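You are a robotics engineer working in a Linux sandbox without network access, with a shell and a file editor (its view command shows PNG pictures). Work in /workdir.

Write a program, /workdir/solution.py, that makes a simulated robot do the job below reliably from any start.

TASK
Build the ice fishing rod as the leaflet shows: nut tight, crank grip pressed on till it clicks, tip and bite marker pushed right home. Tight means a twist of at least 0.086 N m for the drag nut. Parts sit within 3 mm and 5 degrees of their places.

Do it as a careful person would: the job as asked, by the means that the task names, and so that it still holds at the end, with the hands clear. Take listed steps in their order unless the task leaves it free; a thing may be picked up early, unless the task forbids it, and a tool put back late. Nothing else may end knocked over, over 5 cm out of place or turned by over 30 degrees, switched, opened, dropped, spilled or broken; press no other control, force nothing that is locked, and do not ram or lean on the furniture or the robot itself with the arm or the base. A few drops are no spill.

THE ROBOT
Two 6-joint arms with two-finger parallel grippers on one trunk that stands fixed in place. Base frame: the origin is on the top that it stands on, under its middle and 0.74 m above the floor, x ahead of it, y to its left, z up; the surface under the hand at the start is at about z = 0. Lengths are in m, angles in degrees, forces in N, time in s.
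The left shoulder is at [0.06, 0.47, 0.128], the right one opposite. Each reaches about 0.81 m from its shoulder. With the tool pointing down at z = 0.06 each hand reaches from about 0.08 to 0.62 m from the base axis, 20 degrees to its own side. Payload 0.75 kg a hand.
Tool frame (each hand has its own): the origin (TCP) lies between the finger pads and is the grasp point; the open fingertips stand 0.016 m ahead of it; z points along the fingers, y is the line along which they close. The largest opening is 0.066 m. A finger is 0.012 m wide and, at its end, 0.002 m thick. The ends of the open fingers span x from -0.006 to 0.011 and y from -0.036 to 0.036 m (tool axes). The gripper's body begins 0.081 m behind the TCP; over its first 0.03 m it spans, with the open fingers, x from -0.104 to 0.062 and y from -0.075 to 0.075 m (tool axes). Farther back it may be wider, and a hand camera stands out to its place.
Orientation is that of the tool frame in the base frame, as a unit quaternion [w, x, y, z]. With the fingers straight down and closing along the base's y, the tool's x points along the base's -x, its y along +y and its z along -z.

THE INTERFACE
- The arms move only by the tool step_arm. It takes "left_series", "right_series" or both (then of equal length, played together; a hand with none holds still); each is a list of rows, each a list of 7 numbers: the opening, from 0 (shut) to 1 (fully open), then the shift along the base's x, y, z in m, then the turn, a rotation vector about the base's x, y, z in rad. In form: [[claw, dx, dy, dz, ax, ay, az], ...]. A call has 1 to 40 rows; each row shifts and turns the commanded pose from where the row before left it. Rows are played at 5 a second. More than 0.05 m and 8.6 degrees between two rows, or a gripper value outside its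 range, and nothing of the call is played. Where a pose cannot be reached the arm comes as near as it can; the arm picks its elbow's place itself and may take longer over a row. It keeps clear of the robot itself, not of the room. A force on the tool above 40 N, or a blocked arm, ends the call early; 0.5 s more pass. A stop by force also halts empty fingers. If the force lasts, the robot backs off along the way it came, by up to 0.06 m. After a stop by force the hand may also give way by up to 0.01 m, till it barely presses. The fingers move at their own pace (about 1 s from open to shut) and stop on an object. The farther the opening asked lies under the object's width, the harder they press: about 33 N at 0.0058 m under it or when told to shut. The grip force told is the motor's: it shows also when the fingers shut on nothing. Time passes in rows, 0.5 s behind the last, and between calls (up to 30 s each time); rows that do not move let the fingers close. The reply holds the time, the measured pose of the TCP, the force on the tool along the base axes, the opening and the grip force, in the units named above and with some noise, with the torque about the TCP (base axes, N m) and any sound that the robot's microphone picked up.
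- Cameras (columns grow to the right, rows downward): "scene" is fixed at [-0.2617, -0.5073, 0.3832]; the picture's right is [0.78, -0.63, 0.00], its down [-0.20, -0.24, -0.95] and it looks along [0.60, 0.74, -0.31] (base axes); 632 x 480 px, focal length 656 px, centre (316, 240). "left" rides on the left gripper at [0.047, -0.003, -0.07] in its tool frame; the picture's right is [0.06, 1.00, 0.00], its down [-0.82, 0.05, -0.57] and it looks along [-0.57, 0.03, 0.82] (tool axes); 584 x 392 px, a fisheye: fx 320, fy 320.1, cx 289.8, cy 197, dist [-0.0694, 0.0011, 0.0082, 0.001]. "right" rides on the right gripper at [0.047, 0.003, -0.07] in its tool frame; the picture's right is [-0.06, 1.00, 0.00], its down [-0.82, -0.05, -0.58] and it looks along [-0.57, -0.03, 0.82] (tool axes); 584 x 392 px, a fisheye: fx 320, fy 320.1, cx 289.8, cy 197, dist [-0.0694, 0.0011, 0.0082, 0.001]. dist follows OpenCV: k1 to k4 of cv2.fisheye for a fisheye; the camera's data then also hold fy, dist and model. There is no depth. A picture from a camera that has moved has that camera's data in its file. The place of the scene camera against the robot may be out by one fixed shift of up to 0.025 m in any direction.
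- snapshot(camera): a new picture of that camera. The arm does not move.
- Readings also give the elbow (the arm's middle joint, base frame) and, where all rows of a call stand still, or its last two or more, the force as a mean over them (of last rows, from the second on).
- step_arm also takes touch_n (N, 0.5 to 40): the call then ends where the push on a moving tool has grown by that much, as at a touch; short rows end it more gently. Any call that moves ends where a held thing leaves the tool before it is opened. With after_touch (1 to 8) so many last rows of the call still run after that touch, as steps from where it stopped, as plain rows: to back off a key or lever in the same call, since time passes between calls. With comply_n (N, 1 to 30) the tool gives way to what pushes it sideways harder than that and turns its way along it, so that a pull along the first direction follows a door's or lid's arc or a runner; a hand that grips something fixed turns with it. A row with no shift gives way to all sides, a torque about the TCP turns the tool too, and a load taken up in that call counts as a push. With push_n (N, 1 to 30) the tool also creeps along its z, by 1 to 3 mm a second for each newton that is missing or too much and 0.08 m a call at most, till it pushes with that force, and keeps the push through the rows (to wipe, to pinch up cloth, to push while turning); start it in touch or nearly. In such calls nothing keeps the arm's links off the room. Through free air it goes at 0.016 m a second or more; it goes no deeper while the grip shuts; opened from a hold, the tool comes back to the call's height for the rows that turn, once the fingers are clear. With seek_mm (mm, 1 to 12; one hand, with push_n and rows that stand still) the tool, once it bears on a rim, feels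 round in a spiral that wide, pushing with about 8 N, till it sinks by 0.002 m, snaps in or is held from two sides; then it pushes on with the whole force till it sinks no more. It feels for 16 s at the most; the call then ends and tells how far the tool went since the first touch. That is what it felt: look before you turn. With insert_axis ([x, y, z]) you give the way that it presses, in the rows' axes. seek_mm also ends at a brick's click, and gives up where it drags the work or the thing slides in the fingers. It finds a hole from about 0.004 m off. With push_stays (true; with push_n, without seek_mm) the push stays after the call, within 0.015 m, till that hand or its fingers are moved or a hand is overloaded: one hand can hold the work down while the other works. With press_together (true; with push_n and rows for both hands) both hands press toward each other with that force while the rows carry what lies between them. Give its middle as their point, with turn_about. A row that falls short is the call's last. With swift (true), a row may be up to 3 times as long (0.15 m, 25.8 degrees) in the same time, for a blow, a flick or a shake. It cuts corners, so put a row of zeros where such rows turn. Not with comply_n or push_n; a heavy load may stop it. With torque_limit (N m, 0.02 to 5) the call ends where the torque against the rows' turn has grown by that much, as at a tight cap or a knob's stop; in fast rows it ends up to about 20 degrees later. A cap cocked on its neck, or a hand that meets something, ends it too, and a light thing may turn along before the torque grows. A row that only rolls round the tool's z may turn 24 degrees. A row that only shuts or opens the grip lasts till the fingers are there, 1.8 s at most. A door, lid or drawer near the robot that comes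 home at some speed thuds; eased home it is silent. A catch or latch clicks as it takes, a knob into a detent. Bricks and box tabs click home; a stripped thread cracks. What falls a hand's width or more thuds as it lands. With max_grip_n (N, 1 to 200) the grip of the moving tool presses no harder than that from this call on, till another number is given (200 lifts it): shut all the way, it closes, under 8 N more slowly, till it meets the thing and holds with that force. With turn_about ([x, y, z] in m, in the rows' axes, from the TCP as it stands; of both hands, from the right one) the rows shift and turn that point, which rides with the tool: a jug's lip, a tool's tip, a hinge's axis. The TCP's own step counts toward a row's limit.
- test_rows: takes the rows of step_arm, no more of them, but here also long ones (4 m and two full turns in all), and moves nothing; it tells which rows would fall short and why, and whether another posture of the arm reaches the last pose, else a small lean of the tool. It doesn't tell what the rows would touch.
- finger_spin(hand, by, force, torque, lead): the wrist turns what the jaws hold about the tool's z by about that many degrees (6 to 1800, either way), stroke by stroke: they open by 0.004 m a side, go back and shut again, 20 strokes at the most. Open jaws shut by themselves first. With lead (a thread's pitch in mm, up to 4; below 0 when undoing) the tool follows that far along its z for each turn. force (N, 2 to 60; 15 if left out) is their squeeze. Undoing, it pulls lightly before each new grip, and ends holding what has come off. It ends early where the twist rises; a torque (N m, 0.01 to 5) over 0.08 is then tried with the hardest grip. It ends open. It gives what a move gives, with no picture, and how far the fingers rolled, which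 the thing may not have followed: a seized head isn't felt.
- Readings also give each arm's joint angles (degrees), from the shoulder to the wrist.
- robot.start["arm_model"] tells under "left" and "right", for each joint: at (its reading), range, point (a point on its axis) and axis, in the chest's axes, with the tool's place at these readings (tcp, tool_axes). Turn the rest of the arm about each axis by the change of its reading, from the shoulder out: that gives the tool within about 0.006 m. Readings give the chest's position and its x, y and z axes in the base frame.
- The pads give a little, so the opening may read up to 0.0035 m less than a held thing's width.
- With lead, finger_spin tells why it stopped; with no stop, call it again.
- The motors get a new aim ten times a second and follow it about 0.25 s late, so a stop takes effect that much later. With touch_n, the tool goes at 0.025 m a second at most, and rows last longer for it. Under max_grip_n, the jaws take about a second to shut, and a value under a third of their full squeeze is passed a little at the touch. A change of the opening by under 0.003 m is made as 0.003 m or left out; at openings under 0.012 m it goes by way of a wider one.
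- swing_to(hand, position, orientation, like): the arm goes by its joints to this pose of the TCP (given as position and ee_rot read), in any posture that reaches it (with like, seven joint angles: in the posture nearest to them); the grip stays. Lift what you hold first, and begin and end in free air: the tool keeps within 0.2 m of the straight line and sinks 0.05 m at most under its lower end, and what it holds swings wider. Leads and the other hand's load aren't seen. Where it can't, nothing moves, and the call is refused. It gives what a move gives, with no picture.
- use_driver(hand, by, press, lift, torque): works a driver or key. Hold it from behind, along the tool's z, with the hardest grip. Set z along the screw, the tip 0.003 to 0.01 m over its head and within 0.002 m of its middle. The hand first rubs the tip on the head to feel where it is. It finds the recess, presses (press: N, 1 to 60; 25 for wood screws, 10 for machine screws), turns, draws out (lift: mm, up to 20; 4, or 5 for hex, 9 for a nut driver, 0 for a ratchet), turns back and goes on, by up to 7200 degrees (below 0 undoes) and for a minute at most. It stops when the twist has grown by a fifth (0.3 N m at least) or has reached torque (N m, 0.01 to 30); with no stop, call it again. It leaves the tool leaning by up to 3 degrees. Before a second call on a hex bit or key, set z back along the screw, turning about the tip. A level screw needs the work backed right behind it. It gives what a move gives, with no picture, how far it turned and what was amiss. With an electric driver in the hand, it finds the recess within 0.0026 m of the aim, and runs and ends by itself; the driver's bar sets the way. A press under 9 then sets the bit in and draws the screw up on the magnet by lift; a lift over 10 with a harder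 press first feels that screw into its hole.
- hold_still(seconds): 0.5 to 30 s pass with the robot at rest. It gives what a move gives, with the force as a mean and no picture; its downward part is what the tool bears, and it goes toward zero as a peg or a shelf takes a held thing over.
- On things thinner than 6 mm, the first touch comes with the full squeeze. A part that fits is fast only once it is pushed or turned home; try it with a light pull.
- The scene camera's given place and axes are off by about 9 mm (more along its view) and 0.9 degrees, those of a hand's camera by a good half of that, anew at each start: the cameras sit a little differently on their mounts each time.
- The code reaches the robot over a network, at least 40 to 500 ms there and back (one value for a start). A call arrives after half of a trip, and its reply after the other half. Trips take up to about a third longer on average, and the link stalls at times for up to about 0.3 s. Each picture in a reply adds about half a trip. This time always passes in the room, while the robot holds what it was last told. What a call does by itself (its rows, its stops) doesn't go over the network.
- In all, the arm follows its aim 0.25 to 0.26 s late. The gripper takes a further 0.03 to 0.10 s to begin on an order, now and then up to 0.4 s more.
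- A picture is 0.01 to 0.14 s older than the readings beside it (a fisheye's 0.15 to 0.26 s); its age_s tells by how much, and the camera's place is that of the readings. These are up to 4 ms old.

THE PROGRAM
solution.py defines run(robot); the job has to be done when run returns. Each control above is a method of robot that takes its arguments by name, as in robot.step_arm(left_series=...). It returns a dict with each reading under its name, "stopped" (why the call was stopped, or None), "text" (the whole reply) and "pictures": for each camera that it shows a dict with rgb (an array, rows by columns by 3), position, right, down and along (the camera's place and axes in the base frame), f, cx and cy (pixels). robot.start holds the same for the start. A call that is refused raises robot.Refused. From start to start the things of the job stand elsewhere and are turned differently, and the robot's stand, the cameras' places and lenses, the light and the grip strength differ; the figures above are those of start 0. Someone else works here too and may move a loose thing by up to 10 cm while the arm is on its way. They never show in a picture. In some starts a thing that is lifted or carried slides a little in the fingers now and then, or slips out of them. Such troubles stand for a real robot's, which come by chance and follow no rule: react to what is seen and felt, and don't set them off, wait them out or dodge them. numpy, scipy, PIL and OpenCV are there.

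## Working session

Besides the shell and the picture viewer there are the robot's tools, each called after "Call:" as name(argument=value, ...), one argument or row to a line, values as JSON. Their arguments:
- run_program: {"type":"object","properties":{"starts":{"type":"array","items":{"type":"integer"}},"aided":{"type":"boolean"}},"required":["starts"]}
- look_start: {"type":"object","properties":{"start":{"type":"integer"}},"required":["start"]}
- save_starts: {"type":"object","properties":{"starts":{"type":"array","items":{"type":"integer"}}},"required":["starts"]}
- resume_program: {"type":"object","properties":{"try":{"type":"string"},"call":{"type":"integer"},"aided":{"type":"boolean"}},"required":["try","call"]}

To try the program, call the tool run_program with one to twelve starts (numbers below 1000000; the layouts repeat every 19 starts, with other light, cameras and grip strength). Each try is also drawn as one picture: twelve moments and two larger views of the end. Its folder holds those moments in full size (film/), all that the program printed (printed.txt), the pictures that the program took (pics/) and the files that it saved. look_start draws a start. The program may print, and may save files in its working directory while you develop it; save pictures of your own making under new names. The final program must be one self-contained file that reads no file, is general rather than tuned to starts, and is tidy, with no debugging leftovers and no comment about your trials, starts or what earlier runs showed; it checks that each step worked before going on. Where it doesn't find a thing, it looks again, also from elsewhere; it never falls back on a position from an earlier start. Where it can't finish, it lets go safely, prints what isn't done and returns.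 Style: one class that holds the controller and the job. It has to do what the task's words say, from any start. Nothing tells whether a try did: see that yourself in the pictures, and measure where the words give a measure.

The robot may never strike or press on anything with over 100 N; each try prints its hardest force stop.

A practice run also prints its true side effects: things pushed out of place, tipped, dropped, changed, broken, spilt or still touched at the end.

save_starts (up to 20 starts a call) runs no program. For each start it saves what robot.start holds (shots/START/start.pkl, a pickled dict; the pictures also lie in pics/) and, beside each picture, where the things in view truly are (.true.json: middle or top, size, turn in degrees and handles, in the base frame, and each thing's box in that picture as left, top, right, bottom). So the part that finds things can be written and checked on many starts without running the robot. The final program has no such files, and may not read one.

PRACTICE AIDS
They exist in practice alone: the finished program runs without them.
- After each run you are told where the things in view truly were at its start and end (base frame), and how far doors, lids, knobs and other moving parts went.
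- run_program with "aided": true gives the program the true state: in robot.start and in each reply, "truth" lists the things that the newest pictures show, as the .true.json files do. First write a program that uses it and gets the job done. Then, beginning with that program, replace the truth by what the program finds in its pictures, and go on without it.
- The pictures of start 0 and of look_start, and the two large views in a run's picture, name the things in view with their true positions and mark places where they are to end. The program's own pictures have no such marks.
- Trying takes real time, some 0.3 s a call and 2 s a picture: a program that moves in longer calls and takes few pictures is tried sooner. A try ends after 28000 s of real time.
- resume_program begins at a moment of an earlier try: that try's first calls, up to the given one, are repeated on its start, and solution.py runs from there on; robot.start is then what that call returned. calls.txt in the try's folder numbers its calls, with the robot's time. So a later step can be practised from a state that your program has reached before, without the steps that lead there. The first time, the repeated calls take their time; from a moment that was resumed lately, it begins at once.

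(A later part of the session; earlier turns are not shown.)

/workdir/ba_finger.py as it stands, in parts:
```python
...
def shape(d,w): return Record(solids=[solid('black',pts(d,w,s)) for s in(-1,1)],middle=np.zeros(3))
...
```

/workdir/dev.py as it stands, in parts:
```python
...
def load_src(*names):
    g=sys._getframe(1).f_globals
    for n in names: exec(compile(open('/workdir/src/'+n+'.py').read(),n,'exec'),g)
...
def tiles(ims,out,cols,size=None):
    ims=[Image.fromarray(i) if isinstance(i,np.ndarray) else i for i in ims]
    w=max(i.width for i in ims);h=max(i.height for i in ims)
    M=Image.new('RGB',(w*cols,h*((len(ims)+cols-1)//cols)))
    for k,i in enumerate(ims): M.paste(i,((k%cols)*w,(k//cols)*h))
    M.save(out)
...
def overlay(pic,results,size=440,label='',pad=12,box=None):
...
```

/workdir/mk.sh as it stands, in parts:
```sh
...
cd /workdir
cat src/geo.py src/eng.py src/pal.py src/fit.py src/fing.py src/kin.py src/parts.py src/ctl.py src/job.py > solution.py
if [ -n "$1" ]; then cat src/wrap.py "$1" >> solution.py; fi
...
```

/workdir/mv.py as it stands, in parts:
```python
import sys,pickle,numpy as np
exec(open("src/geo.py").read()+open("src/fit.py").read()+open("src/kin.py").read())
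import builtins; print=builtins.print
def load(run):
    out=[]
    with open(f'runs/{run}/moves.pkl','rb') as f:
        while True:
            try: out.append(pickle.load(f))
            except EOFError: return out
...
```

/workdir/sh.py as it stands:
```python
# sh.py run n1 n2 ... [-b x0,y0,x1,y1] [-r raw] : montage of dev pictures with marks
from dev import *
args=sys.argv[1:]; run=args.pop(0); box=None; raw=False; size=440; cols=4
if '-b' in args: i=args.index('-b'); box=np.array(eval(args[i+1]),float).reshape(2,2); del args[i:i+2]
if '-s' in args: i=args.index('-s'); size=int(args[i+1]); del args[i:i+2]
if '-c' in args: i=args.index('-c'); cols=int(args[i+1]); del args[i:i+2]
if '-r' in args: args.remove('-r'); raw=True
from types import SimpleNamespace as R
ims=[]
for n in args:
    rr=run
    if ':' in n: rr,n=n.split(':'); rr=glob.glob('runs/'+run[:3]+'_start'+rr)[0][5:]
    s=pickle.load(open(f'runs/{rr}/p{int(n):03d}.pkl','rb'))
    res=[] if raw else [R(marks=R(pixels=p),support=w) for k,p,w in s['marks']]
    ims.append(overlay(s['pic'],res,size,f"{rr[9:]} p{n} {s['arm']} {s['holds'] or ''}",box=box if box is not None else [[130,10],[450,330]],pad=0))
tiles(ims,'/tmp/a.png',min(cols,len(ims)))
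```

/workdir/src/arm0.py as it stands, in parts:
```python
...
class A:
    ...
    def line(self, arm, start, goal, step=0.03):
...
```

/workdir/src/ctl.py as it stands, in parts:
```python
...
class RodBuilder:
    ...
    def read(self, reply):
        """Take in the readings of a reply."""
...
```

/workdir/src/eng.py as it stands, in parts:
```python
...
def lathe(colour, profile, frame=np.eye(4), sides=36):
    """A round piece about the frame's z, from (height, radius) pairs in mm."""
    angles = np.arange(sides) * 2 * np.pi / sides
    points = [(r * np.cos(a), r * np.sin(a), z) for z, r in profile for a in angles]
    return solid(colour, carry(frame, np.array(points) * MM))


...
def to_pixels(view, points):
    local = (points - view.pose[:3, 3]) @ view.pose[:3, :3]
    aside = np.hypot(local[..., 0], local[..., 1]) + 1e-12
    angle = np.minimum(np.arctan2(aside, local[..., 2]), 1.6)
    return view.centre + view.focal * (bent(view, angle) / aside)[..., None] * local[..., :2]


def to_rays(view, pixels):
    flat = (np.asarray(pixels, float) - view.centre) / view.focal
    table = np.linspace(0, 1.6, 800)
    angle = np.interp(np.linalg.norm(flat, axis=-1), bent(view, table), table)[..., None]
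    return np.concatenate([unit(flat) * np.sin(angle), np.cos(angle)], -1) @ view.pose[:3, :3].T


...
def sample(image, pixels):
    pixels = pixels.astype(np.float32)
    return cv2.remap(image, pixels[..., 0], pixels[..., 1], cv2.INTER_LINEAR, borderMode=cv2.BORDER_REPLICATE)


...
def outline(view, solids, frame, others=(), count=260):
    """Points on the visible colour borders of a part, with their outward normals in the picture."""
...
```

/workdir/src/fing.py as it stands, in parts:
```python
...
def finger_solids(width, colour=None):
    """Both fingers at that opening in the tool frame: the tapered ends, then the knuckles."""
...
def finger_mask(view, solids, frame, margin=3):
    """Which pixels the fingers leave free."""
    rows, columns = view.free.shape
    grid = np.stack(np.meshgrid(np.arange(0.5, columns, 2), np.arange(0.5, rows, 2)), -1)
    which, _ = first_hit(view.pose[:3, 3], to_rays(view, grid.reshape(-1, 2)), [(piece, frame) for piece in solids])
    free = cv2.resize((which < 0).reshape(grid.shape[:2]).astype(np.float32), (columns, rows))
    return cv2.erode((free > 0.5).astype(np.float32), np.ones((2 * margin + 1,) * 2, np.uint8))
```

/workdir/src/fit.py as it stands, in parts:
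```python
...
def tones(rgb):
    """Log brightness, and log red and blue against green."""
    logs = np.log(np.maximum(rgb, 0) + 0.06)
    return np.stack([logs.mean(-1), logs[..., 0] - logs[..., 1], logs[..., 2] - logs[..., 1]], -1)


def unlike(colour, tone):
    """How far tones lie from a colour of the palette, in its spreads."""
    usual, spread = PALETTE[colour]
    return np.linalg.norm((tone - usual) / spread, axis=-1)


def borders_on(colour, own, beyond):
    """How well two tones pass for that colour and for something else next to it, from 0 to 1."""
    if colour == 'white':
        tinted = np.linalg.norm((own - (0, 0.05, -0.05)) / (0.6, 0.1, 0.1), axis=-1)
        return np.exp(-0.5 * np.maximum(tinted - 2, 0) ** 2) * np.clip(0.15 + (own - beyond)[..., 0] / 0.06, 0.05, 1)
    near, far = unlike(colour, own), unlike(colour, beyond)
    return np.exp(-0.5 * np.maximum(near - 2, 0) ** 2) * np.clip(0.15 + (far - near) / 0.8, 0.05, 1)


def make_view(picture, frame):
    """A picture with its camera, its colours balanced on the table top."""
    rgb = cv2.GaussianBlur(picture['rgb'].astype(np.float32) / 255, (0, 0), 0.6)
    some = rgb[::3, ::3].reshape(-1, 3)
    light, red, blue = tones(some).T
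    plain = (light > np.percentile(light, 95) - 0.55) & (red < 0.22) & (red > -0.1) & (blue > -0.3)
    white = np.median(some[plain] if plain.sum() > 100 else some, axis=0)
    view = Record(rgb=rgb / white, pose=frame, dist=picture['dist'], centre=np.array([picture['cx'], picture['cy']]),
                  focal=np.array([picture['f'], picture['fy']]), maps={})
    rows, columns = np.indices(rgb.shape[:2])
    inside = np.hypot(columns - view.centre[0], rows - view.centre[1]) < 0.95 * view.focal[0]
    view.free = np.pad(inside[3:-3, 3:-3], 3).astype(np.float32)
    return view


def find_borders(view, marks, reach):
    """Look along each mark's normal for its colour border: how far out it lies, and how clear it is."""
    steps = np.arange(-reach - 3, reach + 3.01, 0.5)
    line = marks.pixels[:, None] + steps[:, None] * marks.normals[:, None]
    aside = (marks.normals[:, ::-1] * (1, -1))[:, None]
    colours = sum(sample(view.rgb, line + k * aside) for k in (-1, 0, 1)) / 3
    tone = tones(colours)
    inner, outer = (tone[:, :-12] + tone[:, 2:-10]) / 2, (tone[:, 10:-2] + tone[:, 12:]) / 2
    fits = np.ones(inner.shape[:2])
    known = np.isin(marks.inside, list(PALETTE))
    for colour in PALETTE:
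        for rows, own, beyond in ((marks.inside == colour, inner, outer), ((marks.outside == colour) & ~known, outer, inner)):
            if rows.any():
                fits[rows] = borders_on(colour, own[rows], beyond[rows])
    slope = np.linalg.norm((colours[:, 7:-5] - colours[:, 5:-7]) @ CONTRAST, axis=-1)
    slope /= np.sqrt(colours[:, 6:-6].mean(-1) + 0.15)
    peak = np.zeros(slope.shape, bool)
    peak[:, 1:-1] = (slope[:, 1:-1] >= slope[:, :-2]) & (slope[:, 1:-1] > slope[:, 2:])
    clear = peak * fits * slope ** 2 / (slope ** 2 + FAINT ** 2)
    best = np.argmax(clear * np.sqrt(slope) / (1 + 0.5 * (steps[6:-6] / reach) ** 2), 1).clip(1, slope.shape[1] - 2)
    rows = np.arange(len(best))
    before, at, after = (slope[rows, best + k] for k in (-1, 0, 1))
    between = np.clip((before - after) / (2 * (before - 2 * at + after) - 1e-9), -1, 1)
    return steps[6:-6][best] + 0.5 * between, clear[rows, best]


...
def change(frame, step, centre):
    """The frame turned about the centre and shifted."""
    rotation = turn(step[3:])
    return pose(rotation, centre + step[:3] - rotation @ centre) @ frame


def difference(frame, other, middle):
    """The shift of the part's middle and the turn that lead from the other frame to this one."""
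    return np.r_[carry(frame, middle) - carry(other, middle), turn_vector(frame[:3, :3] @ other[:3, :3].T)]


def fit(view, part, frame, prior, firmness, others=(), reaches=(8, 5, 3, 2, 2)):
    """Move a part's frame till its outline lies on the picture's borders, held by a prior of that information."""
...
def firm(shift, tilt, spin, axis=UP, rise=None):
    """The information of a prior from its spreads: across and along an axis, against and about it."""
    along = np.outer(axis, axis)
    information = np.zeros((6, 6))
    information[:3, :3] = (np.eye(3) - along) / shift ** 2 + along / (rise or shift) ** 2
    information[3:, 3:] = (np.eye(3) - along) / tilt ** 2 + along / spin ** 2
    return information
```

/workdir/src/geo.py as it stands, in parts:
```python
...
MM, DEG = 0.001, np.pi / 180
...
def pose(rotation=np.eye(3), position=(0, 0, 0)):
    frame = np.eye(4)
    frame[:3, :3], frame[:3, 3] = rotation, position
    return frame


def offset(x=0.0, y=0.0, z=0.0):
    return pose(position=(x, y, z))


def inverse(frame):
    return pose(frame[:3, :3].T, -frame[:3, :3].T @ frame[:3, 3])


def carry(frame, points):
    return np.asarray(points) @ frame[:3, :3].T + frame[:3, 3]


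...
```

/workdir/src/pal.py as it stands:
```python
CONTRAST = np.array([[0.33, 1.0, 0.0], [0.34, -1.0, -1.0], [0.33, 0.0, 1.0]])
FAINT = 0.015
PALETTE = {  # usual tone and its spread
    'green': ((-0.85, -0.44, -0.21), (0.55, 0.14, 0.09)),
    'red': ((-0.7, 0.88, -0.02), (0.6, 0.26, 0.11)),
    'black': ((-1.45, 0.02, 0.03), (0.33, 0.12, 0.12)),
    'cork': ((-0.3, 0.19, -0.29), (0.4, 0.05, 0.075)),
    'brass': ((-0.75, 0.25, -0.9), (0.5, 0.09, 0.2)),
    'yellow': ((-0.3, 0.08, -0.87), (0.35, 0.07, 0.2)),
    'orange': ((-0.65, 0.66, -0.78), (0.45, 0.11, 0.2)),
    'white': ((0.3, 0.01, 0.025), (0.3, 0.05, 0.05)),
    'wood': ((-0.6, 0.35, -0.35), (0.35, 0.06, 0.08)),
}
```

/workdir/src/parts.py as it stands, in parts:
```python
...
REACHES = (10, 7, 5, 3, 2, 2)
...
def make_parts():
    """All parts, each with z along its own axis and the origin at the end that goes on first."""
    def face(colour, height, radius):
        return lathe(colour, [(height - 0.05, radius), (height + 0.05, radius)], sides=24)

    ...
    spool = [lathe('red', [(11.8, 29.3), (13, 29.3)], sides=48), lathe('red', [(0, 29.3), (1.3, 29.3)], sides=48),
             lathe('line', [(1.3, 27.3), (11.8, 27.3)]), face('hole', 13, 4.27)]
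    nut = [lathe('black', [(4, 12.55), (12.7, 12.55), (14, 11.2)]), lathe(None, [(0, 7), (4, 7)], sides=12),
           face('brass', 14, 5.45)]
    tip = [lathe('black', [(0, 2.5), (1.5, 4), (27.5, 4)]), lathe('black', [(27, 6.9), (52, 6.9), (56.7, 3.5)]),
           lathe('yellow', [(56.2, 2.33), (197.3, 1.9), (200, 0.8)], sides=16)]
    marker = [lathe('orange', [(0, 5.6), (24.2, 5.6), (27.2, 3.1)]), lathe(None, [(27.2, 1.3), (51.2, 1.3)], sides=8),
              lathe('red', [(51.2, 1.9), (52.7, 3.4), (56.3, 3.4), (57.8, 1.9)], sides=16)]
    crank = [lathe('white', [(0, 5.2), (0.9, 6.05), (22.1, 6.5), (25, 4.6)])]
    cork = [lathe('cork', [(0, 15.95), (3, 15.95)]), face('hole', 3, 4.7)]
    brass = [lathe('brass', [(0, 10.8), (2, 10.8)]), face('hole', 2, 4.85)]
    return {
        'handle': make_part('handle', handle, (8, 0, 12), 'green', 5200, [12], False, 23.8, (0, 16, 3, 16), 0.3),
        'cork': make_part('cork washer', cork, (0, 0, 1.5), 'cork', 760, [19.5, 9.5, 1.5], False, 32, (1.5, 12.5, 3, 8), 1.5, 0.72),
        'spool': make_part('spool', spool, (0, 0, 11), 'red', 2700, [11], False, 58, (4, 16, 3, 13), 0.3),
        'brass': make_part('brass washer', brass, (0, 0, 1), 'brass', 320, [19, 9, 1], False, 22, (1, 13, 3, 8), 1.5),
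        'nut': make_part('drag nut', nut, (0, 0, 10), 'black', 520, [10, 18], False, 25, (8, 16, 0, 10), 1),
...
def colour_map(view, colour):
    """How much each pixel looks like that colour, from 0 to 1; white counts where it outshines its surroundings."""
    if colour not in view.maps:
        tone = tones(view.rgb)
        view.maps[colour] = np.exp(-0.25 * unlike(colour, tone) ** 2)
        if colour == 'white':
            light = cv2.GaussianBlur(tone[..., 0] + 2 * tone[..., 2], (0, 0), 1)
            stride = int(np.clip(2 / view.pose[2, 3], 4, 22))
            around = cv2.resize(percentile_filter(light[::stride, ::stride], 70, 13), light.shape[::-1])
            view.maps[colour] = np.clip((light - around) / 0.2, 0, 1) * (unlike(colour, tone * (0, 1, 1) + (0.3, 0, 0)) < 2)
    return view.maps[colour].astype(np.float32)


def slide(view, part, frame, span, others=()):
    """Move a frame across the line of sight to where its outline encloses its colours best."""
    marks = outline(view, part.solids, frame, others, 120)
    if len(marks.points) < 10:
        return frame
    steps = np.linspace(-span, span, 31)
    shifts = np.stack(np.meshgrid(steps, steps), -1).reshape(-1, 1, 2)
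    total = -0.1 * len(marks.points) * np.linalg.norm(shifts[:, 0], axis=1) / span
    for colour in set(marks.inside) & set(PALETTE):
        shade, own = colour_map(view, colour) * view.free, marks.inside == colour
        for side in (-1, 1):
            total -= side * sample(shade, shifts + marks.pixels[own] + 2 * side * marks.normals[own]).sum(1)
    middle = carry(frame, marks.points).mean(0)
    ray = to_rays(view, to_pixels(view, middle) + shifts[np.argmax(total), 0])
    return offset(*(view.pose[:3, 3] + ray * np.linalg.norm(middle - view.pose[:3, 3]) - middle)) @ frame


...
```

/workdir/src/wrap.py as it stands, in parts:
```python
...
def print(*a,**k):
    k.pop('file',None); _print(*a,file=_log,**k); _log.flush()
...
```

```bash
cd /workdir && cat runs/019_start6/log.txt && python sh.py 019_start6 $(ls runs/019_start6/p0*.pkl | sed 's/.*p0*\([0-9]*\).pkl/\1/' | tail -12) -s 330
```

```text
  [6] p1 track crank ok 0.80/1.00 s2 err [-1.8 -4.9  0.3]
  [9] p2 track crank ok 0.93/1.00 s2 err [-2.4 -5.4  1.6]
  [12] p3 track crank ok 0.77/1.00 s1 err [-2.5 -5.5  1.8]
    before grip crank [ 3.3  0.5 11.2]
  [16] jaws left 0 -> 11.7 force 33.3
  [19] p4 track crank ok 0.41/0.64 s0 err [ 1.1 -2.7  2.1] in hand [ 1.9 -4.2 11.9] axis [57.2 -0.7  2.9]
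  [22] jaws left 20 -> 19.0 force 0.1
  [25] p5 track crank ok 0.79/1.00 s2 err [-2.5 -6.5  0.3]
    TRUE crank ([0.181, -0.072, 0.006], [-0.003, 0.015], 'yaw', -55.0, 'tilt', 88)
== checkpoint relaid call 25 t 540.6 zero L [ 2.  -0.3 -0.4 -6.4  1.3  0.3] R [ 1.7 -0.   0.7 -4.4 -1.1  0.2]
  [29] p6 track crank ok 0.77/1.00 s1 err [-0.8 -6.5  0.7]
  [32] p7 track crank ok 0.57/1.00 s1 err [-0.9 -6.5  1. ]
  [38] p8 track crank FAIL 0.42/0.83 s0 err [-0.9 -6.5  1. ]
    before grip crank [ 4.5 -0.  13.4]
  [40] jaws right 0 -> 11.7 force 33.0
  [43] p9 track crank ok 0.58/0.51 s12 err [ 0.  -6.2  1.7] in hand [ 2.2  0.1 12.3] axis [ 33.4   1.  -46.6]
    TRUE crank ([0.181, -0.071, 0.035], [0.025, 0.044], 'yaw', -57.0, 'tilt', 88)
right [ 91.3  22.  115.2 -68.2  40.9 115. ]
[ 55.3  30.6  89.2  29.5  35.3 126.1]
  [46] p10 track crank ok 0.93/0.50 s0 err [-1.2 -4.9  5.5] in hand [7.6 0.2 6.7] axis [ 39.    0.5 -41.9]
  [46] p10 track handle ok 0.81/0.46 s1 err [-1.  -4.3 -0. ] yaw -0.2
  [46] p10 track spool ok 0.91/0.64 s0 err [-1.2 -3.6 -0.3] on handle [ 0.4  0.1 10.7] axis [-0.5 -0.  57.3] TRUE z [0.011, 0.035] tilt 0
  [57] p11 track crank ok 0.85/0.49 s5 err [-0.6 -6.6  6.5] in hand [7.9 0.2 5.7] axis [ 39.5   0.1 -41.5]
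  [57] p11 track handle ok 0.80/0.47 s2 err [-0.8 -3.4 -0. ] yaw 0.4
  [57] p11 track spool ok 0.82/0.64 s5 err [-0.5 -3.2 -0.3] on handle [ 0.3  0.2 10.7] axis [-0.4 -0.1 57.3] TRUE z [0.011, 0.036] tilt 0
  [68] p12 track crank ok 0.70/0.47 s0 err [-0.1 -7.1  9.8] in hand [8.3 0.3 3.3] axis [ 43.4  -0.  -37.4]
  [68] p12 track handle ok 0.76/0.50 s19 err [ 1.1 -2.3 -0. ] yaw 1.8
  [68] p12 track spool ok 0.85/0.61 s0 err [ 0.9 -1.3 -0.4] on handle [ 0.2  0.2 10.7] axis [-0.3 -0.2 57.3] TRUE z [0.011, 0.035] tilt 0
  [79] p13 track crank ok 0.75/0.54 s0 err [ 1.1 -0.5  1.5] in hand [8.7 0.2 9.7] axis [ 41.1   0.3 -39.9]
  [79] p13 track handle ok 0.82/0.51 s18 err [ 1.2 -0.4  0. ] yaw 1.6
  [79] p13 track spool ok 0.79/0.60 s3 err [ 2.1  0.9 -0.4] on handle [ 0.   0.2 10.6] axis [-0.3 -0.2 57.3] TRUE z [0.011, 0.036] tilt 0
  [90] p14 track crank ok 0.84/0.59 s14 err [1.3 0.  1.6] in hand [9.2 0.1 9.5] axis [ 39.5   1.  -41.5]
  [90] p14 track spool ok 0.88/0.64 s0 err [ 1.1 -1.6  0.2] on handle [ 6.2 -2.9 11.2] axis [ 1.4  0.6 57.3] TRUE z [0.011, 0.035] tilt 0
    TRUE crank ([0.297, -0.015, 0.043], [0.029, 0.058], 'yaw', -118.0, 'tilt', 19)
    TRUE spool ([0.302, 0.003, 0.023], [0.011, 0.035], 'yaw', -102.0, 'tilt', 0)
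== checkpoint over call 90 t 611.0 zero L [ 2.1 -0.4 -0.4 -6.4  1.3  0.3] R [ 1.6  0.2  0.2 -4.  -0.8 -0.1]
calls 90 pictures 14 t 611.0 cpu 3
```

View /tmp/a.png

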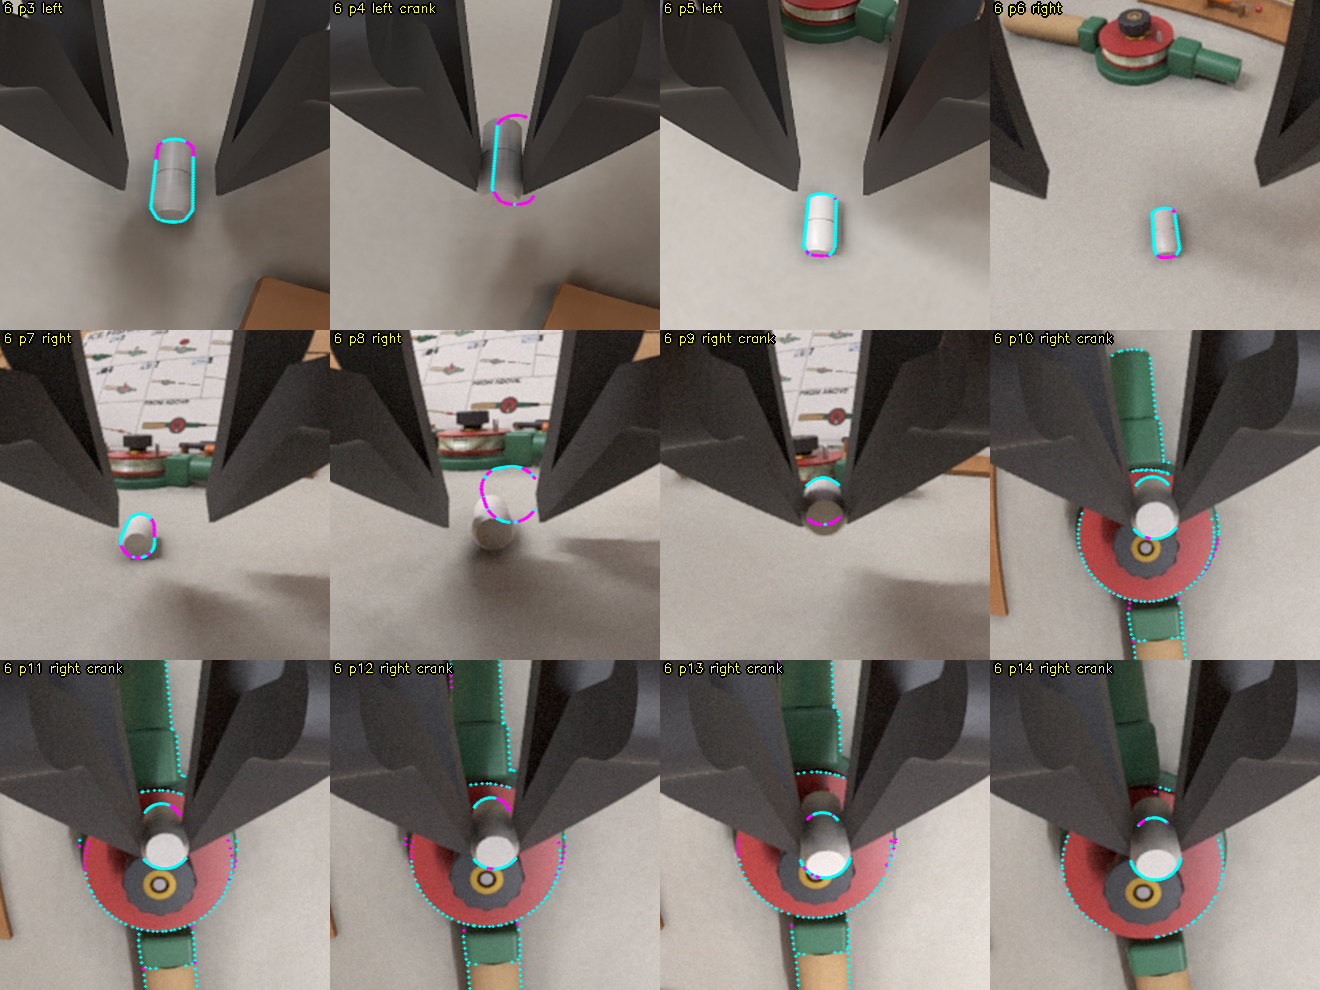

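```bash
cd /workdir && python sh2.py 019_start6 crank 4 7 8 9 10 11 12 13 -h 45
```

```text
(no output)
```

View /tmp/a.png

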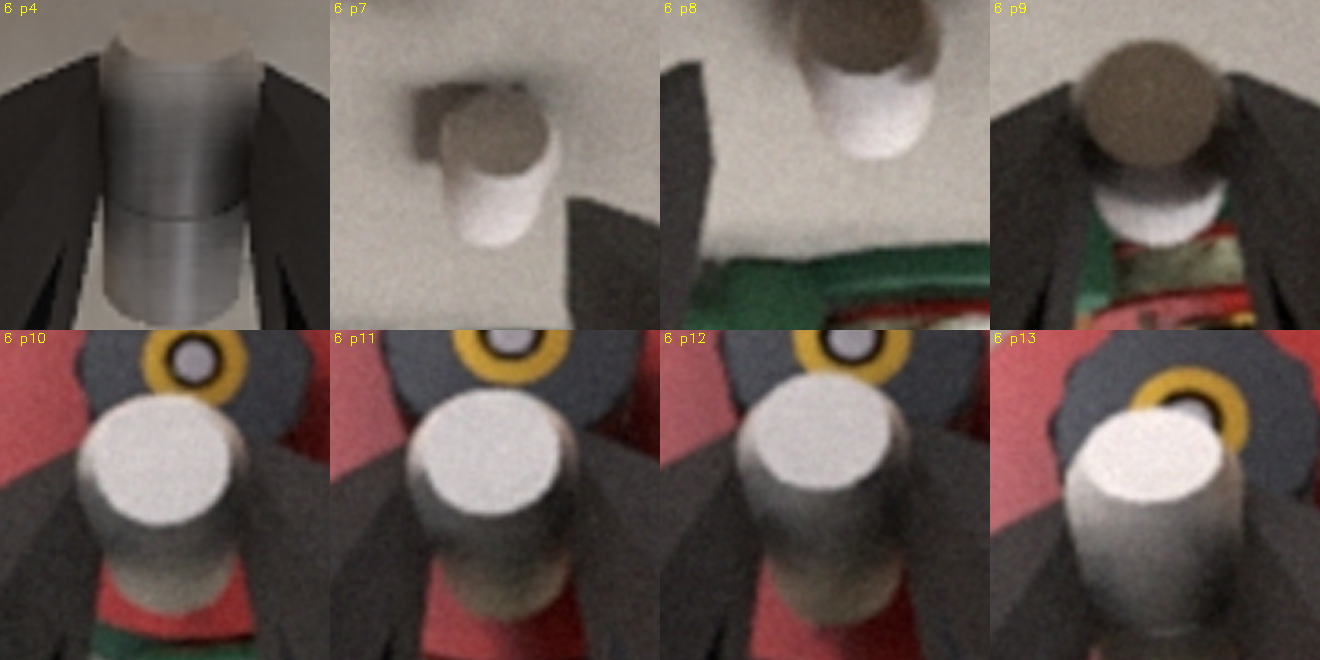

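```bash
cd /workdir && ls runs | tr '\n' ' ' && cat > col.py <<'E'
from dev import *
load_src('geo','eng','pal','fit','fing','kin','parts')
P=make_parts(); out=[]
for f in sorted(glob.glob('runs/01[5689]*/p0*.pkl')+glob.glob('runs/02*/p0*.pkl')):
    s=pickle.load(open(f,'rb'))
    if 'frames' not in s or not s['marks']: continue
    v=make_view(s['pic'],s['tool']@s['mount']); v.free*=finger_mask(v,finger_solids(s['width']),s['tool']); T=tones(v.rgb)
    for k,p,w in s['marks']:
        if k not in s['frames'] or len(p)<20 or w.mean()<0.35: continue
        others=[(pc,s['frames'][o]) for o in s['frames'] if o!=k for pc in P[o].solids]
        fr=s['frames'][k]; m=outline(v,P[k].solids,fr,others)
        if len(m.points)<20: continue
        mid=carry(fr,m.points).mean(0); ray=to_rays(v,to_pixels(v,mid)+p.mean(0)-m.pixels.mean(0))
        fr=offset(*(v.pose[:3,3]+ray*np.linalg.norm(mid-v.pose[:3,3])-mid))@fr
        r=fit(v,P[k],fr,fr,firm(0.003,2*DEG,3*DEG),others,(6,4,3,2))
        if r.score<0.35: continue
        m=r.marks; g,c=find_borders(v,m,2)
        own=sample(v.rgb,(m.pixels-2.5*m.normals)[None])[0]
        for col in set(m.inside):
            i=m.inside==col
            out.append((f,k,col,own[i],r.score,s['holds']==k))
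pickle.dump(out,open('/tmp/col.pkl','wb')); print(len(out))
E
time python col.py
```

```text
002_start1 003_start0 004_start0 004_start1 005_start1 006_start2 007_start2 008_start0 008_start1 008_start2 008_start3 008_start4 008_start5 008_start6 008_start7 008_start8 008_start9 009_start1 010_start1 011_start1 011_start2 011_start5 011_start6 012_start5 013_start5 014_start5 015_start5 016_start0 016_start1 016_start5 016_start6 017_start0 018_start0 018_start1 018_start2 018_start3 018_start5 018_start6 019_start6 1211
real	0m25.179s
user	0m43.560s
sys	0m1.578s
```

```bash
cd /workdir && cat > col2.py <<'E'
from dev import *
load_src('geo','eng','pal','fit')
D=pickle.load(open('/tmp/col.pkl','rb')); ims=[]
for col in ['green','red','black','cork','brass','yellow','orange','white']:
    rgb=np.vstack([d[3][::2] for d in D if d[2]==col]); t=tones(rgb)
    im=np.full((330,330,3),255,np.uint8)
    X=lambda l:((l+2.4)/3.2*330).astype(int); Y=lambda c:((1.5-c)/3.0*330).astype(int)
    for g in np.arange(-1.5,1.6,.5): cv2.line(im,(0,int(Y(np.array(g)))),(330,int(Y(np.array(g)))),(220,220,220))
    for g in np.arange(-2,1,.5): cv2.line(im,(int(X(np.array(g))),0),(int(X(np.array(g))),330),(220,220,220))
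    for ch,c in((1,(255,0,0)),(2,(0,0,255))):
        H=np.zeros((330,330)); x,y=X(t[:,0]).clip(0,329),Y(t[:,ch]).clip(0,329); np.add.at(H,(y,x),1); a=np.clip(0.35+0.2*np.log(H+1e-9),0,1)[...,None]*(H>0)[...,None]; im=(im*(1-a)+a*c).astype(np.uint8)
        u,s=PALETTE[col]; cv2.ellipse(im,(int(X(np.array(u[0]))),int(Y(np.array(u[ch])))),(int(2*s[0]/3.2*330),int(2*s[ch]/3*330)),0,0,360,(0,160,0))
    cv2.putText(im,f'{col} {len(t)}',(3,12),0,0.45,(0,0,0)); ims.append(im)
tiles(ims,'/tmp/a.png',4)
E
python col2.py
```

```text
(no output)
```

View /tmp/a.png

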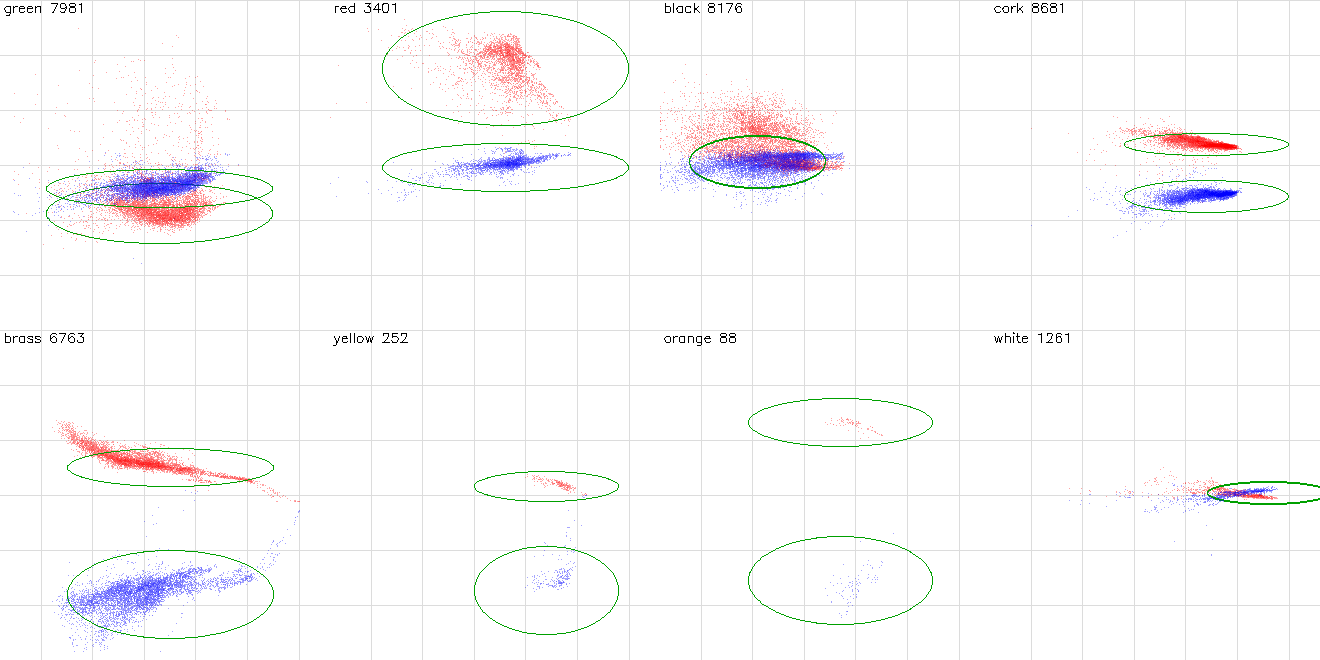

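```bash
cd /workdir && cp -r src /tmp/src_old && python - <<'E'
def sub(f,a,b,c=1):
    s=open(f).read(); assert s.count(a)>=1,(f,a); open(f,'w').write(s.replace(a,b) if c==0 else s.replace(a,b,c))
open('src/pal.py','w').write('''CONTRAST = np.array([[0.33, 1.0, 0.0], [0.34, -1.0, -1.0], [0.33, 0.0, 1.0]])
FAINT = 0.015
SHADING = np.array([0.0, -0.18, 0.16])
PALETTE = {  # usual tone and its spread
    'green': ((-0.85, -0.44, -0.21), (0.55, 0.14, 0.08)),
    'red': ((-0.7, 0.92, 0.0), (0.6, 0.24, 0.09)),
    'black': ((-1.45, 0.1, 0.02), (0.36, 0.15, 0.11)),
    'cork': ((-0.4, 0.2, -0.29), (0.45, 0.045, 0.06)),
    'brass': ((-0.9, 0.29, -0.88), (0.55, 0.075, 0.15)),
    'yellow': ((-0.3, 0.1, -0.8), (0.5, 0.065, 0.18)),
    'orange': ((-0.65, 0.66, -0.78), (0.5, 0.1, 0.18)),
    'white': ((-0.1, 0.04, -0.02), (0.65, 0.06, 0.06)),
}
''')
sub('src/fit.py','''    """How far tones lie from a colour of the palette, in its spreads."""
    usual, spread = PALETTE[colour]
    return np.linalg.norm((tone - usual) / spread, axis=-1)
''','''    """How far tones lie from a colour of the palette, in its spreads; in shade colours are warmer and vary more."""
    usual, spread = PALETTE[colour]
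    light = (tone[..., :1] - usual[0]) * (colour != 'black')
    return np.linalg.norm((tone - usual - light * SHADING) / spread / (1 - np.minimum(light, 0) * (0, 0.7, 0.7)), axis=-1)
''')
s=open('src/fit.py').read()
i=s.index("    if colour == 'white':\n        tinted"); j=s.index("def make_view")
s=s[:i]+'''    near, far = unlike(colour, own), unlike(colour, beyond)
    least = 0.6 if colour == 'white' else 0.15
    return np.exp(-0.5 * np.maximum(near - 2, 0) ** 2) * np.clip(least + (far - near) / 0.8, least / 3, 1)


'''+s[j:]
i=s.index("def find_borders"); j=s.index("    peak = np.zeros")
s=s[:i]+'''def clearness(marks, inner, outer, step):
    """How much like their colour borders the marks look, from the colours on either side and the step between."""
    fits, known = np.ones(inner.shape[:2]), np.isin(marks.inside, list(PALETTE))
    sides = tones(inner), tones(outer)
    for colour in PALETTE:
        for rows, (own, beyond) in ((marks.inside == colour, sides), ((marks.outside == colour) & ~known, sides[::-1])):
            if rows.any():
                fits[rows] = borders_on(colour, own[rows], beyond[rows])
    slope = np.linalg.norm(step @ CONTRAST, axis=-1) / np.sqrt((inner + outer).mean(-1) / 2 + 0.15)
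    return fits * slope ** 2 / (slope ** 2 + FAINT ** 2), slope


def find_borders(view, marks, reach):
    """Look along each mark's normal for its colour border: how far out it lies, and how clear it is."""
    steps = np.arange(-reach - 3, reach + 3.01, 0.5)
    line = marks.pixels[:, None] + steps[:, None] * marks.normals[:, None]
    aside = (marks.normals[:, ::-1] * (1, -1))[:, None]
    colours = sum(sample(view.rgb, line + k * aside) for k in (-1, 0, 1)) / 3
    clear, slope = clearness(marks, (colours[:, :-12] + colours[:, 2:-10]) / 2, (colours[:, 10:-2] + colours[:, 12:]) / 2,
                             colours[:, 7:-5] - colours[:, 5:-7])
'''+s[j:]
s=s.replace("    clear = peak * fits * slope ** 2 / (slope ** 2 + FAINT ** 2)\n","    clear *= peak\n")
open('src/fit.py','w').write(s)
s=open('src/parts.py').read()
i=s.index("    shifts = np.stack(np.meshgrid(steps"); j=s.index("    middle = carry(frame, marks.points).mean(0)")
s=s[:i]+'''    shifts = np.stack(np.meshgrid(steps, steps), -1).reshape(-1, 2)
    pixels, gap = marks.pixels[:, None] + shifts, max(2, span / 20) * marks.normals[:, None]
    inner, outer = sample(view.rgb, pixels - gap), sample(view.rgb, pixels + gap)
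    clear, _ = clearness(marks, inner, outer, (outer - inner) / 6)
    total = np.mean(clear * sample(view.free, pixels), 0) - 0.1 * np.linalg.norm(shifts, axis=1) / span
'''+s[j:]
s=s.replace("shifts[np.argmax(total), 0]","shifts[np.argmax(total)]").replace("to where its outline encloses its colours best","to where its outline fits the picture's borders best")
s=s.replace("(unlike(colour, tone * (0, 1, 1) + (0.3, 0, 0)) < 2)","(unlike(colour, tone) < 2)")
s=s.replace("(22.1, 6.5), (25, 4.6)])]","(22.1, 6.5), (25, 4.6)]), face('end', 25, 4.6)]")
open('src/parts.py','w').write(s)
E
cat > trk.py <<'E'
# trk.py glob : re-run the tracker from the stored priors; old score against new
from dev import *
load_src('geo','eng','pal','fit','fing','kin','parts')
from multiprocessing import Pool
P=make_parts(); only=sys.argv[2].split(',') if len(sys.argv)>2 else list(P)
def one(f):
    s=pickle.load(open(f,'rb')); out=[]
    if 'frames' not in s or not any(k in only for k,_,_ in s['marks']): return out
    v=make_view(s['pic'],s['tool']@s['mount']); v.free*=finger_mask(v,finger_solids(s['width']),s['tool'])
    for k,p,w in s['marks']:
        if k not in s['frames'] or k not in only or len(p)<20: continue
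        others=[(pc,s['frames'][o]) for o in s['frames'] if o!=k for pc in P[o].solids]; fr=s['frames'][k]
        d=np.linalg.norm(carry(fr,P[k].middle)-v.pose[:3,3])
        F=firm(0.002,4*DEG,4*DEG) if s['holds']==k else firm(0.002+0.02*d,2*DEG,4*DEG)
        r=fit(v,P[k],slide(v,P[k],fr,np.clip(3*0.005/d*320,12,45),others),fr,F,others,REACHES)
        a=np.random.rand()*6.28; g=offset(0.06*np.cos(a),0.06*np.sin(a))@fr
        z=fit(v,P[k],slide(v,P[k],g,20,others),g,F/10,others,REACHES)
        if hasattr(r,'marks'): out.append(dict(f=f,k=k,old=w.mean(),new=r.score,seen=r.seen,false=z.score*(z.seen>0.25),held=s['holds']==k,d=d,px=r.marks.pixels,w=r.support,move=np.linalg.norm(r.marks.pixels.mean(0)-p.mean(0))))
    return out
if __name__=='__main__':
    cv2.setNumThreads(1)
    with Pool(2) as pl: R=sum(pl.map(one,sorted(sum([glob.glob('runs/'+g+'/p0*.pkl') for g in sys.argv[1].split(',')],[]))),[])
    pickle.dump(R,open('/tmp/trk.pkl','wb'))
    for k in only:
        for h in (False,True):
            r=[x for x in R if x['k']==k and x['held']==h]
            if r: print(k,'held' if h else '',len(r),'old',np.percentile([x['old'] for x in r],[0,5,25,50]).round(2),'new',np.percentile([x['new'] for x in r],[0,5,25,50]).round(2),'false',np.percentile([x['false'] for x in r],[50,90,100]).round(2))
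E
cat > trk2.py <<'E'
from dev import *
from types import SimpleNamespace as R
L=[x for x in pickle.load(open('/tmp/trk.pkl','rb')) if eval(sys.argv[1],{},x)]; L.sort(key=lambda x:x['new']); n=int(sys.argv[2]) if len(sys.argv)>2 else 0
tiles([overlay(pickle.load(open(x['f'],'rb'))['pic'],[R(marks=R(pixels=x['px']),support=x['w'])],220,f"{x['f'][5:8]}/{x['f'][14:-4]} {x['k']} {x['old']:.2f}>{x['new']:.2f}") for x in L[n:n+24]],'/tmp/a.png',6); print(len(L))
E
export OMP_NUM_THREADS=1 OPENBLAS_NUM_THREADS=1; time python trk.py '016*,018*,019*' && python trk2.py 'seen>0.25'
```

```text
handle  240 old [0.56 0.76 0.83 0.87] new [0.58 0.76 0.84 0.87] false [0.02 0.15 0.9 ]
handle held 10 old [0.51 0.68 0.9  0.93] new [0.29 0.57 0.92 0.93] false [0.03 0.08 0.08]
cork  56 old [0.61 0.83 0.89 0.93] new [0.69 0.75 0.85 0.9 ] false [0.01 0.19 0.29]
cork held 28 old [0.26 0.49 0.76 0.82] new [0.2  0.57 0.79 0.83] false [0.   0.08 0.17]
spool  54 old [0.   0.72 0.92 0.94] new [0.   0.36 0.93 0.94] false [0.03 0.08 0.69]
spool held 25 old [0.75 0.75 0.85 0.88] new [0.81 0.81 0.85 0.88] false [0.02 0.08 0.09]
brass  44 old [0.48 0.66 0.82 0.86] new [0.64 0.78 0.83 0.87] false [0.   0.04 0.15]
brass held 23 old [0.39 0.42 0.72 0.78] new [0.72 0.76 0.77 0.81] false [0.   0.02 0.19]
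nut  118 old [0.   0.02 0.56 0.73] new [0.   0.09 0.74 0.8 ] false [0.   0.08 0.18]
nut held 22 old [0.75 0.77 0.83 0.85] new [0.8  0.81 0.84 0.86] false [0.   0.06 0.14]
crank  34 old [0.02 0.27 0.53 0.77] new [0.05 0.08 0.47 0.63] false [0.07 0.22 0.41]
crank held 7 old [0.41 0.46 0.64 0.75] new [0.24 0.26 0.37 0.45] false [0.05 0.28 0.44]
tip  5 old [0.93 0.93 0.94 0.95] new [0.74 0.77 0.9  0.93] false [0.08 0.37 0.54]
marker  4 old [0.79 0.79 0.81 0.86] new [0.77 0.78 0.81 0.85] false [0.04 0.13 0.15]
666
real	0m33.162s
user	1m0.714s
sys	0m2.818s
```

View /tmp/a.png

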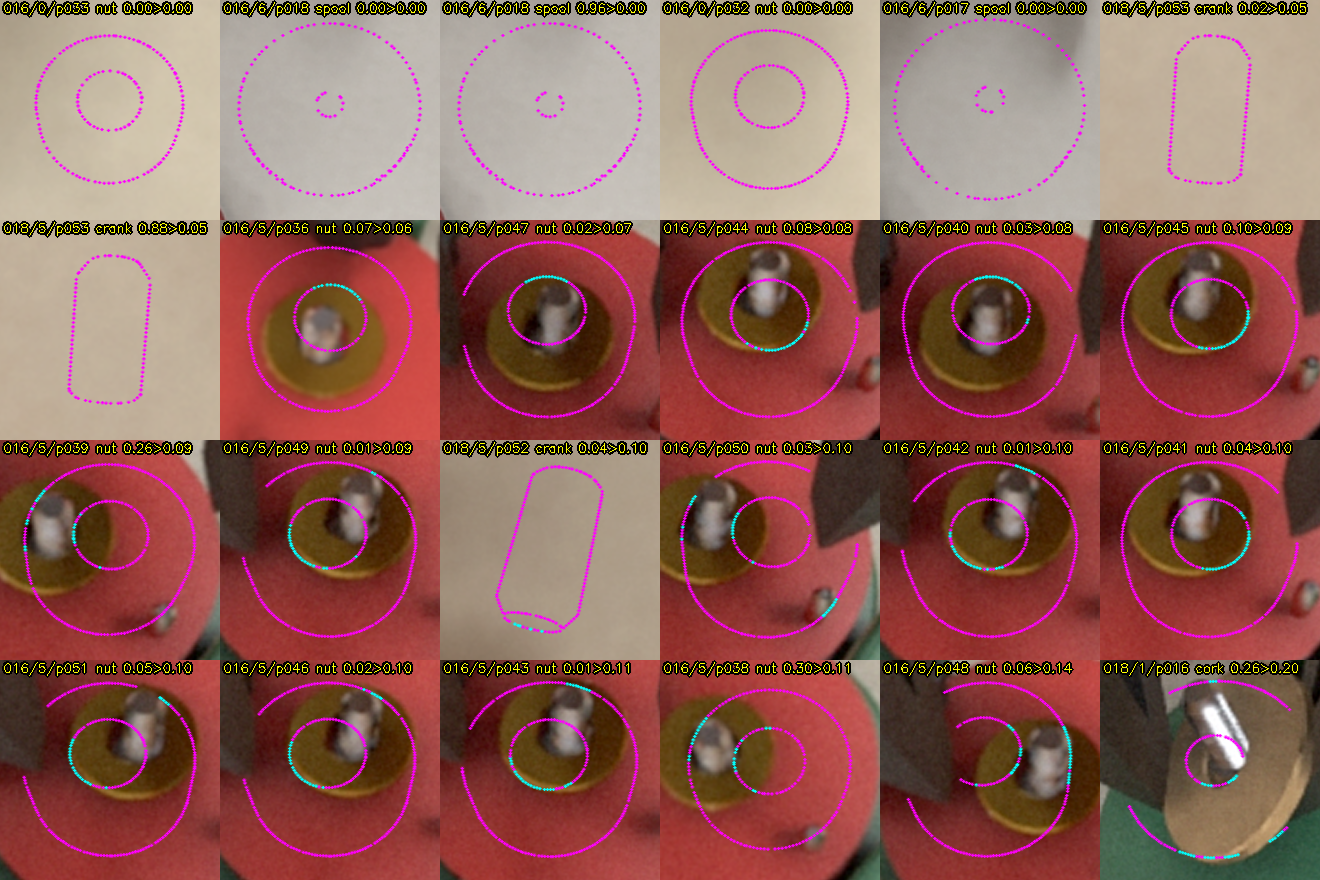

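```bash
cd /workdir && python trk2.py 'k=="crank" and new>0.15'
```

```text
38
```

View /tmp/a.png

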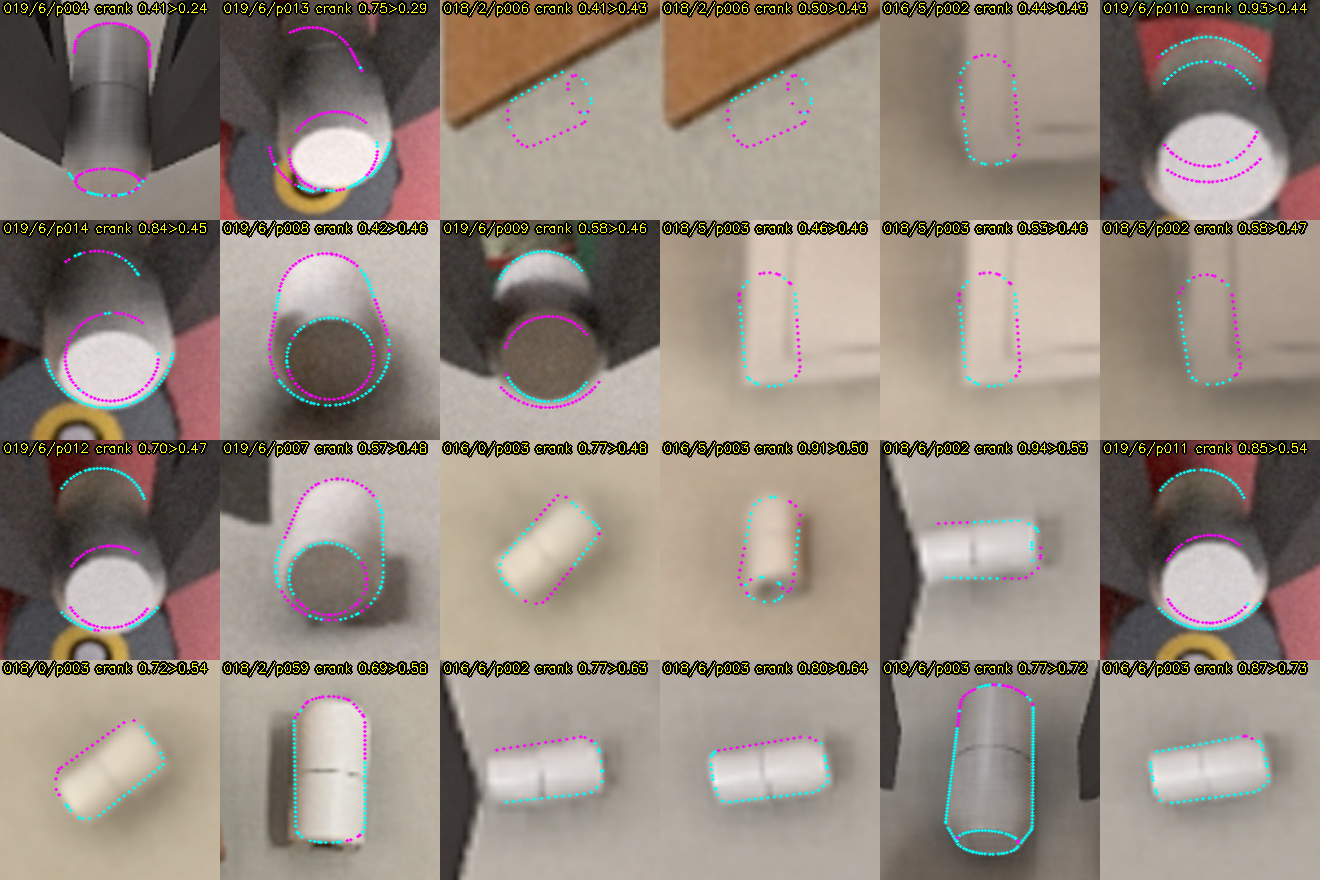

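```bash
cd /workdir && cat > shp.py <<'E'
from dev import *
load_src('geo','eng','pal','fit','fing','kin','parts')
from scipy.optimize import minimize
P=make_parts(); items=[]
for r,n in [('018_start6',54),('018_start6',56),('018_start2',58),('018_start2',60),('019_start6',2),('019_start6',3),('019_start6',4),('019_start6',7),('019_start6',8),('019_start6',9),('019_start6',10),('019_start6',11)]:
    s=pickle.load(open(f'runs/{r}/p{n:03d}.pkl','rb')); v=make_view(s['pic'],s['tool']@s['mount']); v.free*=finger_mask(v,finger_solids(s['width']),s['tool'],2)
    fr=s['frames']['crank']
    if r[:3]=='019' and n>=9: fr=s['tool']@pickle.load(open(f'runs/{r}/p009.pkl','rb'))['tool'].__array__().__class__.__call__ if 0 else s['tool']@inverse((q:=pickle.load(open(f'runs/{r}/p009.pkl','rb')))['tool'])@q['frames']['crank']
    items.append(Record(s=s,v=v,fr=fr,prior=fr,name=f'{r[9:]} p{n}'))
def model(p): return Record(solids=[lathe('white',[(0,p[0]),(p[1],p[2]),(25,p[3])],sides=36),lathe('end',[(24.95,p[3]),(25.05,p[3])],sides=36)],middle=P['crank'].middle)
F=firm(0.002,3*DEG,3*DEG); rng=np.random.default_rng(0)
def best(it,m,n):
    st=[it.fr]+[change(it.fr,rng.normal(size=6)*np.r_[[0.001]*3,[0.04]*3],carry(it.fr,m.middle)) for _ in range(n)]
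    return max((fit(it.v,m,x,it.prior,F,(),(3,2,2)) for x in st),key=lambda r:r.score)
p=np.array([5.9,22.1,6.5,5.15])
for it in items: it.fr=slide(it.v,model(p),it.fr,14); it.r=best(it,model(p),25); it.fr=it.r.frame
for rep in range(2):
    for k,d in ((0,0.12),(1,0.3),(3,0.1)):
        c=[p+np.eye(4)[k]*d*j for j in (-2,-1,0,1,2)]; sc=[np.mean([best(it,model(q),1).score for it in items]) for q in c]; p=c[int(np.argmax(sc))]; print(k,np.array(sc),p)
    for it in items: it.r=best(it,model(p),10); it.fr=it.r.frame
for it in items: print(it.name,round(it.r.score,2),it.s['tool'][:3,:3].T@difference(it.fr,it.prior,P['crank'].middle)[:3]/MM,it.s['tool'][:3,:3].T@difference(it.fr,it.prior,P['crank'].middle)[3:]/DEG)
tiles([overlay(it.s['pic'],[it.r],330,f'{it.name} {it.r.score:.2f}') for it in items],'/tmp/a.png',4)
E
time python shp.py
```

```text
0 [0.637 0.643 0.657 0.663 0.661] [ 6.02 22.1   6.5   5.15]
1 [0.658 0.662 0.664 0.654 0.64 ] [ 6.02 22.1   6.5   5.15]
3 [0.65  0.66  0.662 0.66  0.658] [ 6.02 22.1   6.5   5.15]
0 [0.642 0.658 0.664 0.663 0.66 ] [ 6.02 22.1   6.5   5.15]
1 [0.663 0.662 0.663 0.654 0.639] [ 6.02 22.1   6.5   5.15]
3 [0.651 0.661 0.664 0.66  0.657] [ 6.02 22.1   6.5   5.15]
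6 p54 0.85 [ 1.591  0.129 -3.519] [-0.665  2.519 -0.975]
6 p56 0.87 [ 0.387  0.09  -1.098] [ 0.    -0.119 -0.   ]
2 p58 0.58 [ 0.77  -0.087 -0.639] [-0.221  2.636  0.204]
2 p60 0.78 [ 1.07   1.226 -5.676] [ 0.215 -0.184 -0.232]
6 p2 0.89 [ 0.752 -0.131 -1.201] [-0.153  2.641 -0.157]
6 p3 0.73 [ 0.08  -0.286 -0.387] [0.429 2.482 0.401]
6 p4 0.28 [-1.325  0.16   1.201] [ 0.167  1.997 -1.001]
6 p7 0.56 [-0.574  0.306  0.653] [-0.255  1.277 -0.219]
6 p8 0.55 [0.019 0.337 0.62 ] [-0.022 -0.999 -0.11 ]
6 p9 0.62 [ 0.157 -0.063 -0.247] [0.697 0.281 0.638]
6 p10 0.64 [ 0.881  0.025 -0.945] [ 0.682 -2.884  0.607]
6 p11 0.64 [ 0.448  0.141 -1.1  ] [ 0.082 -5.649  0.059]
real	0m9.598s
user	0m9.900s
sys	0m0.171s
```

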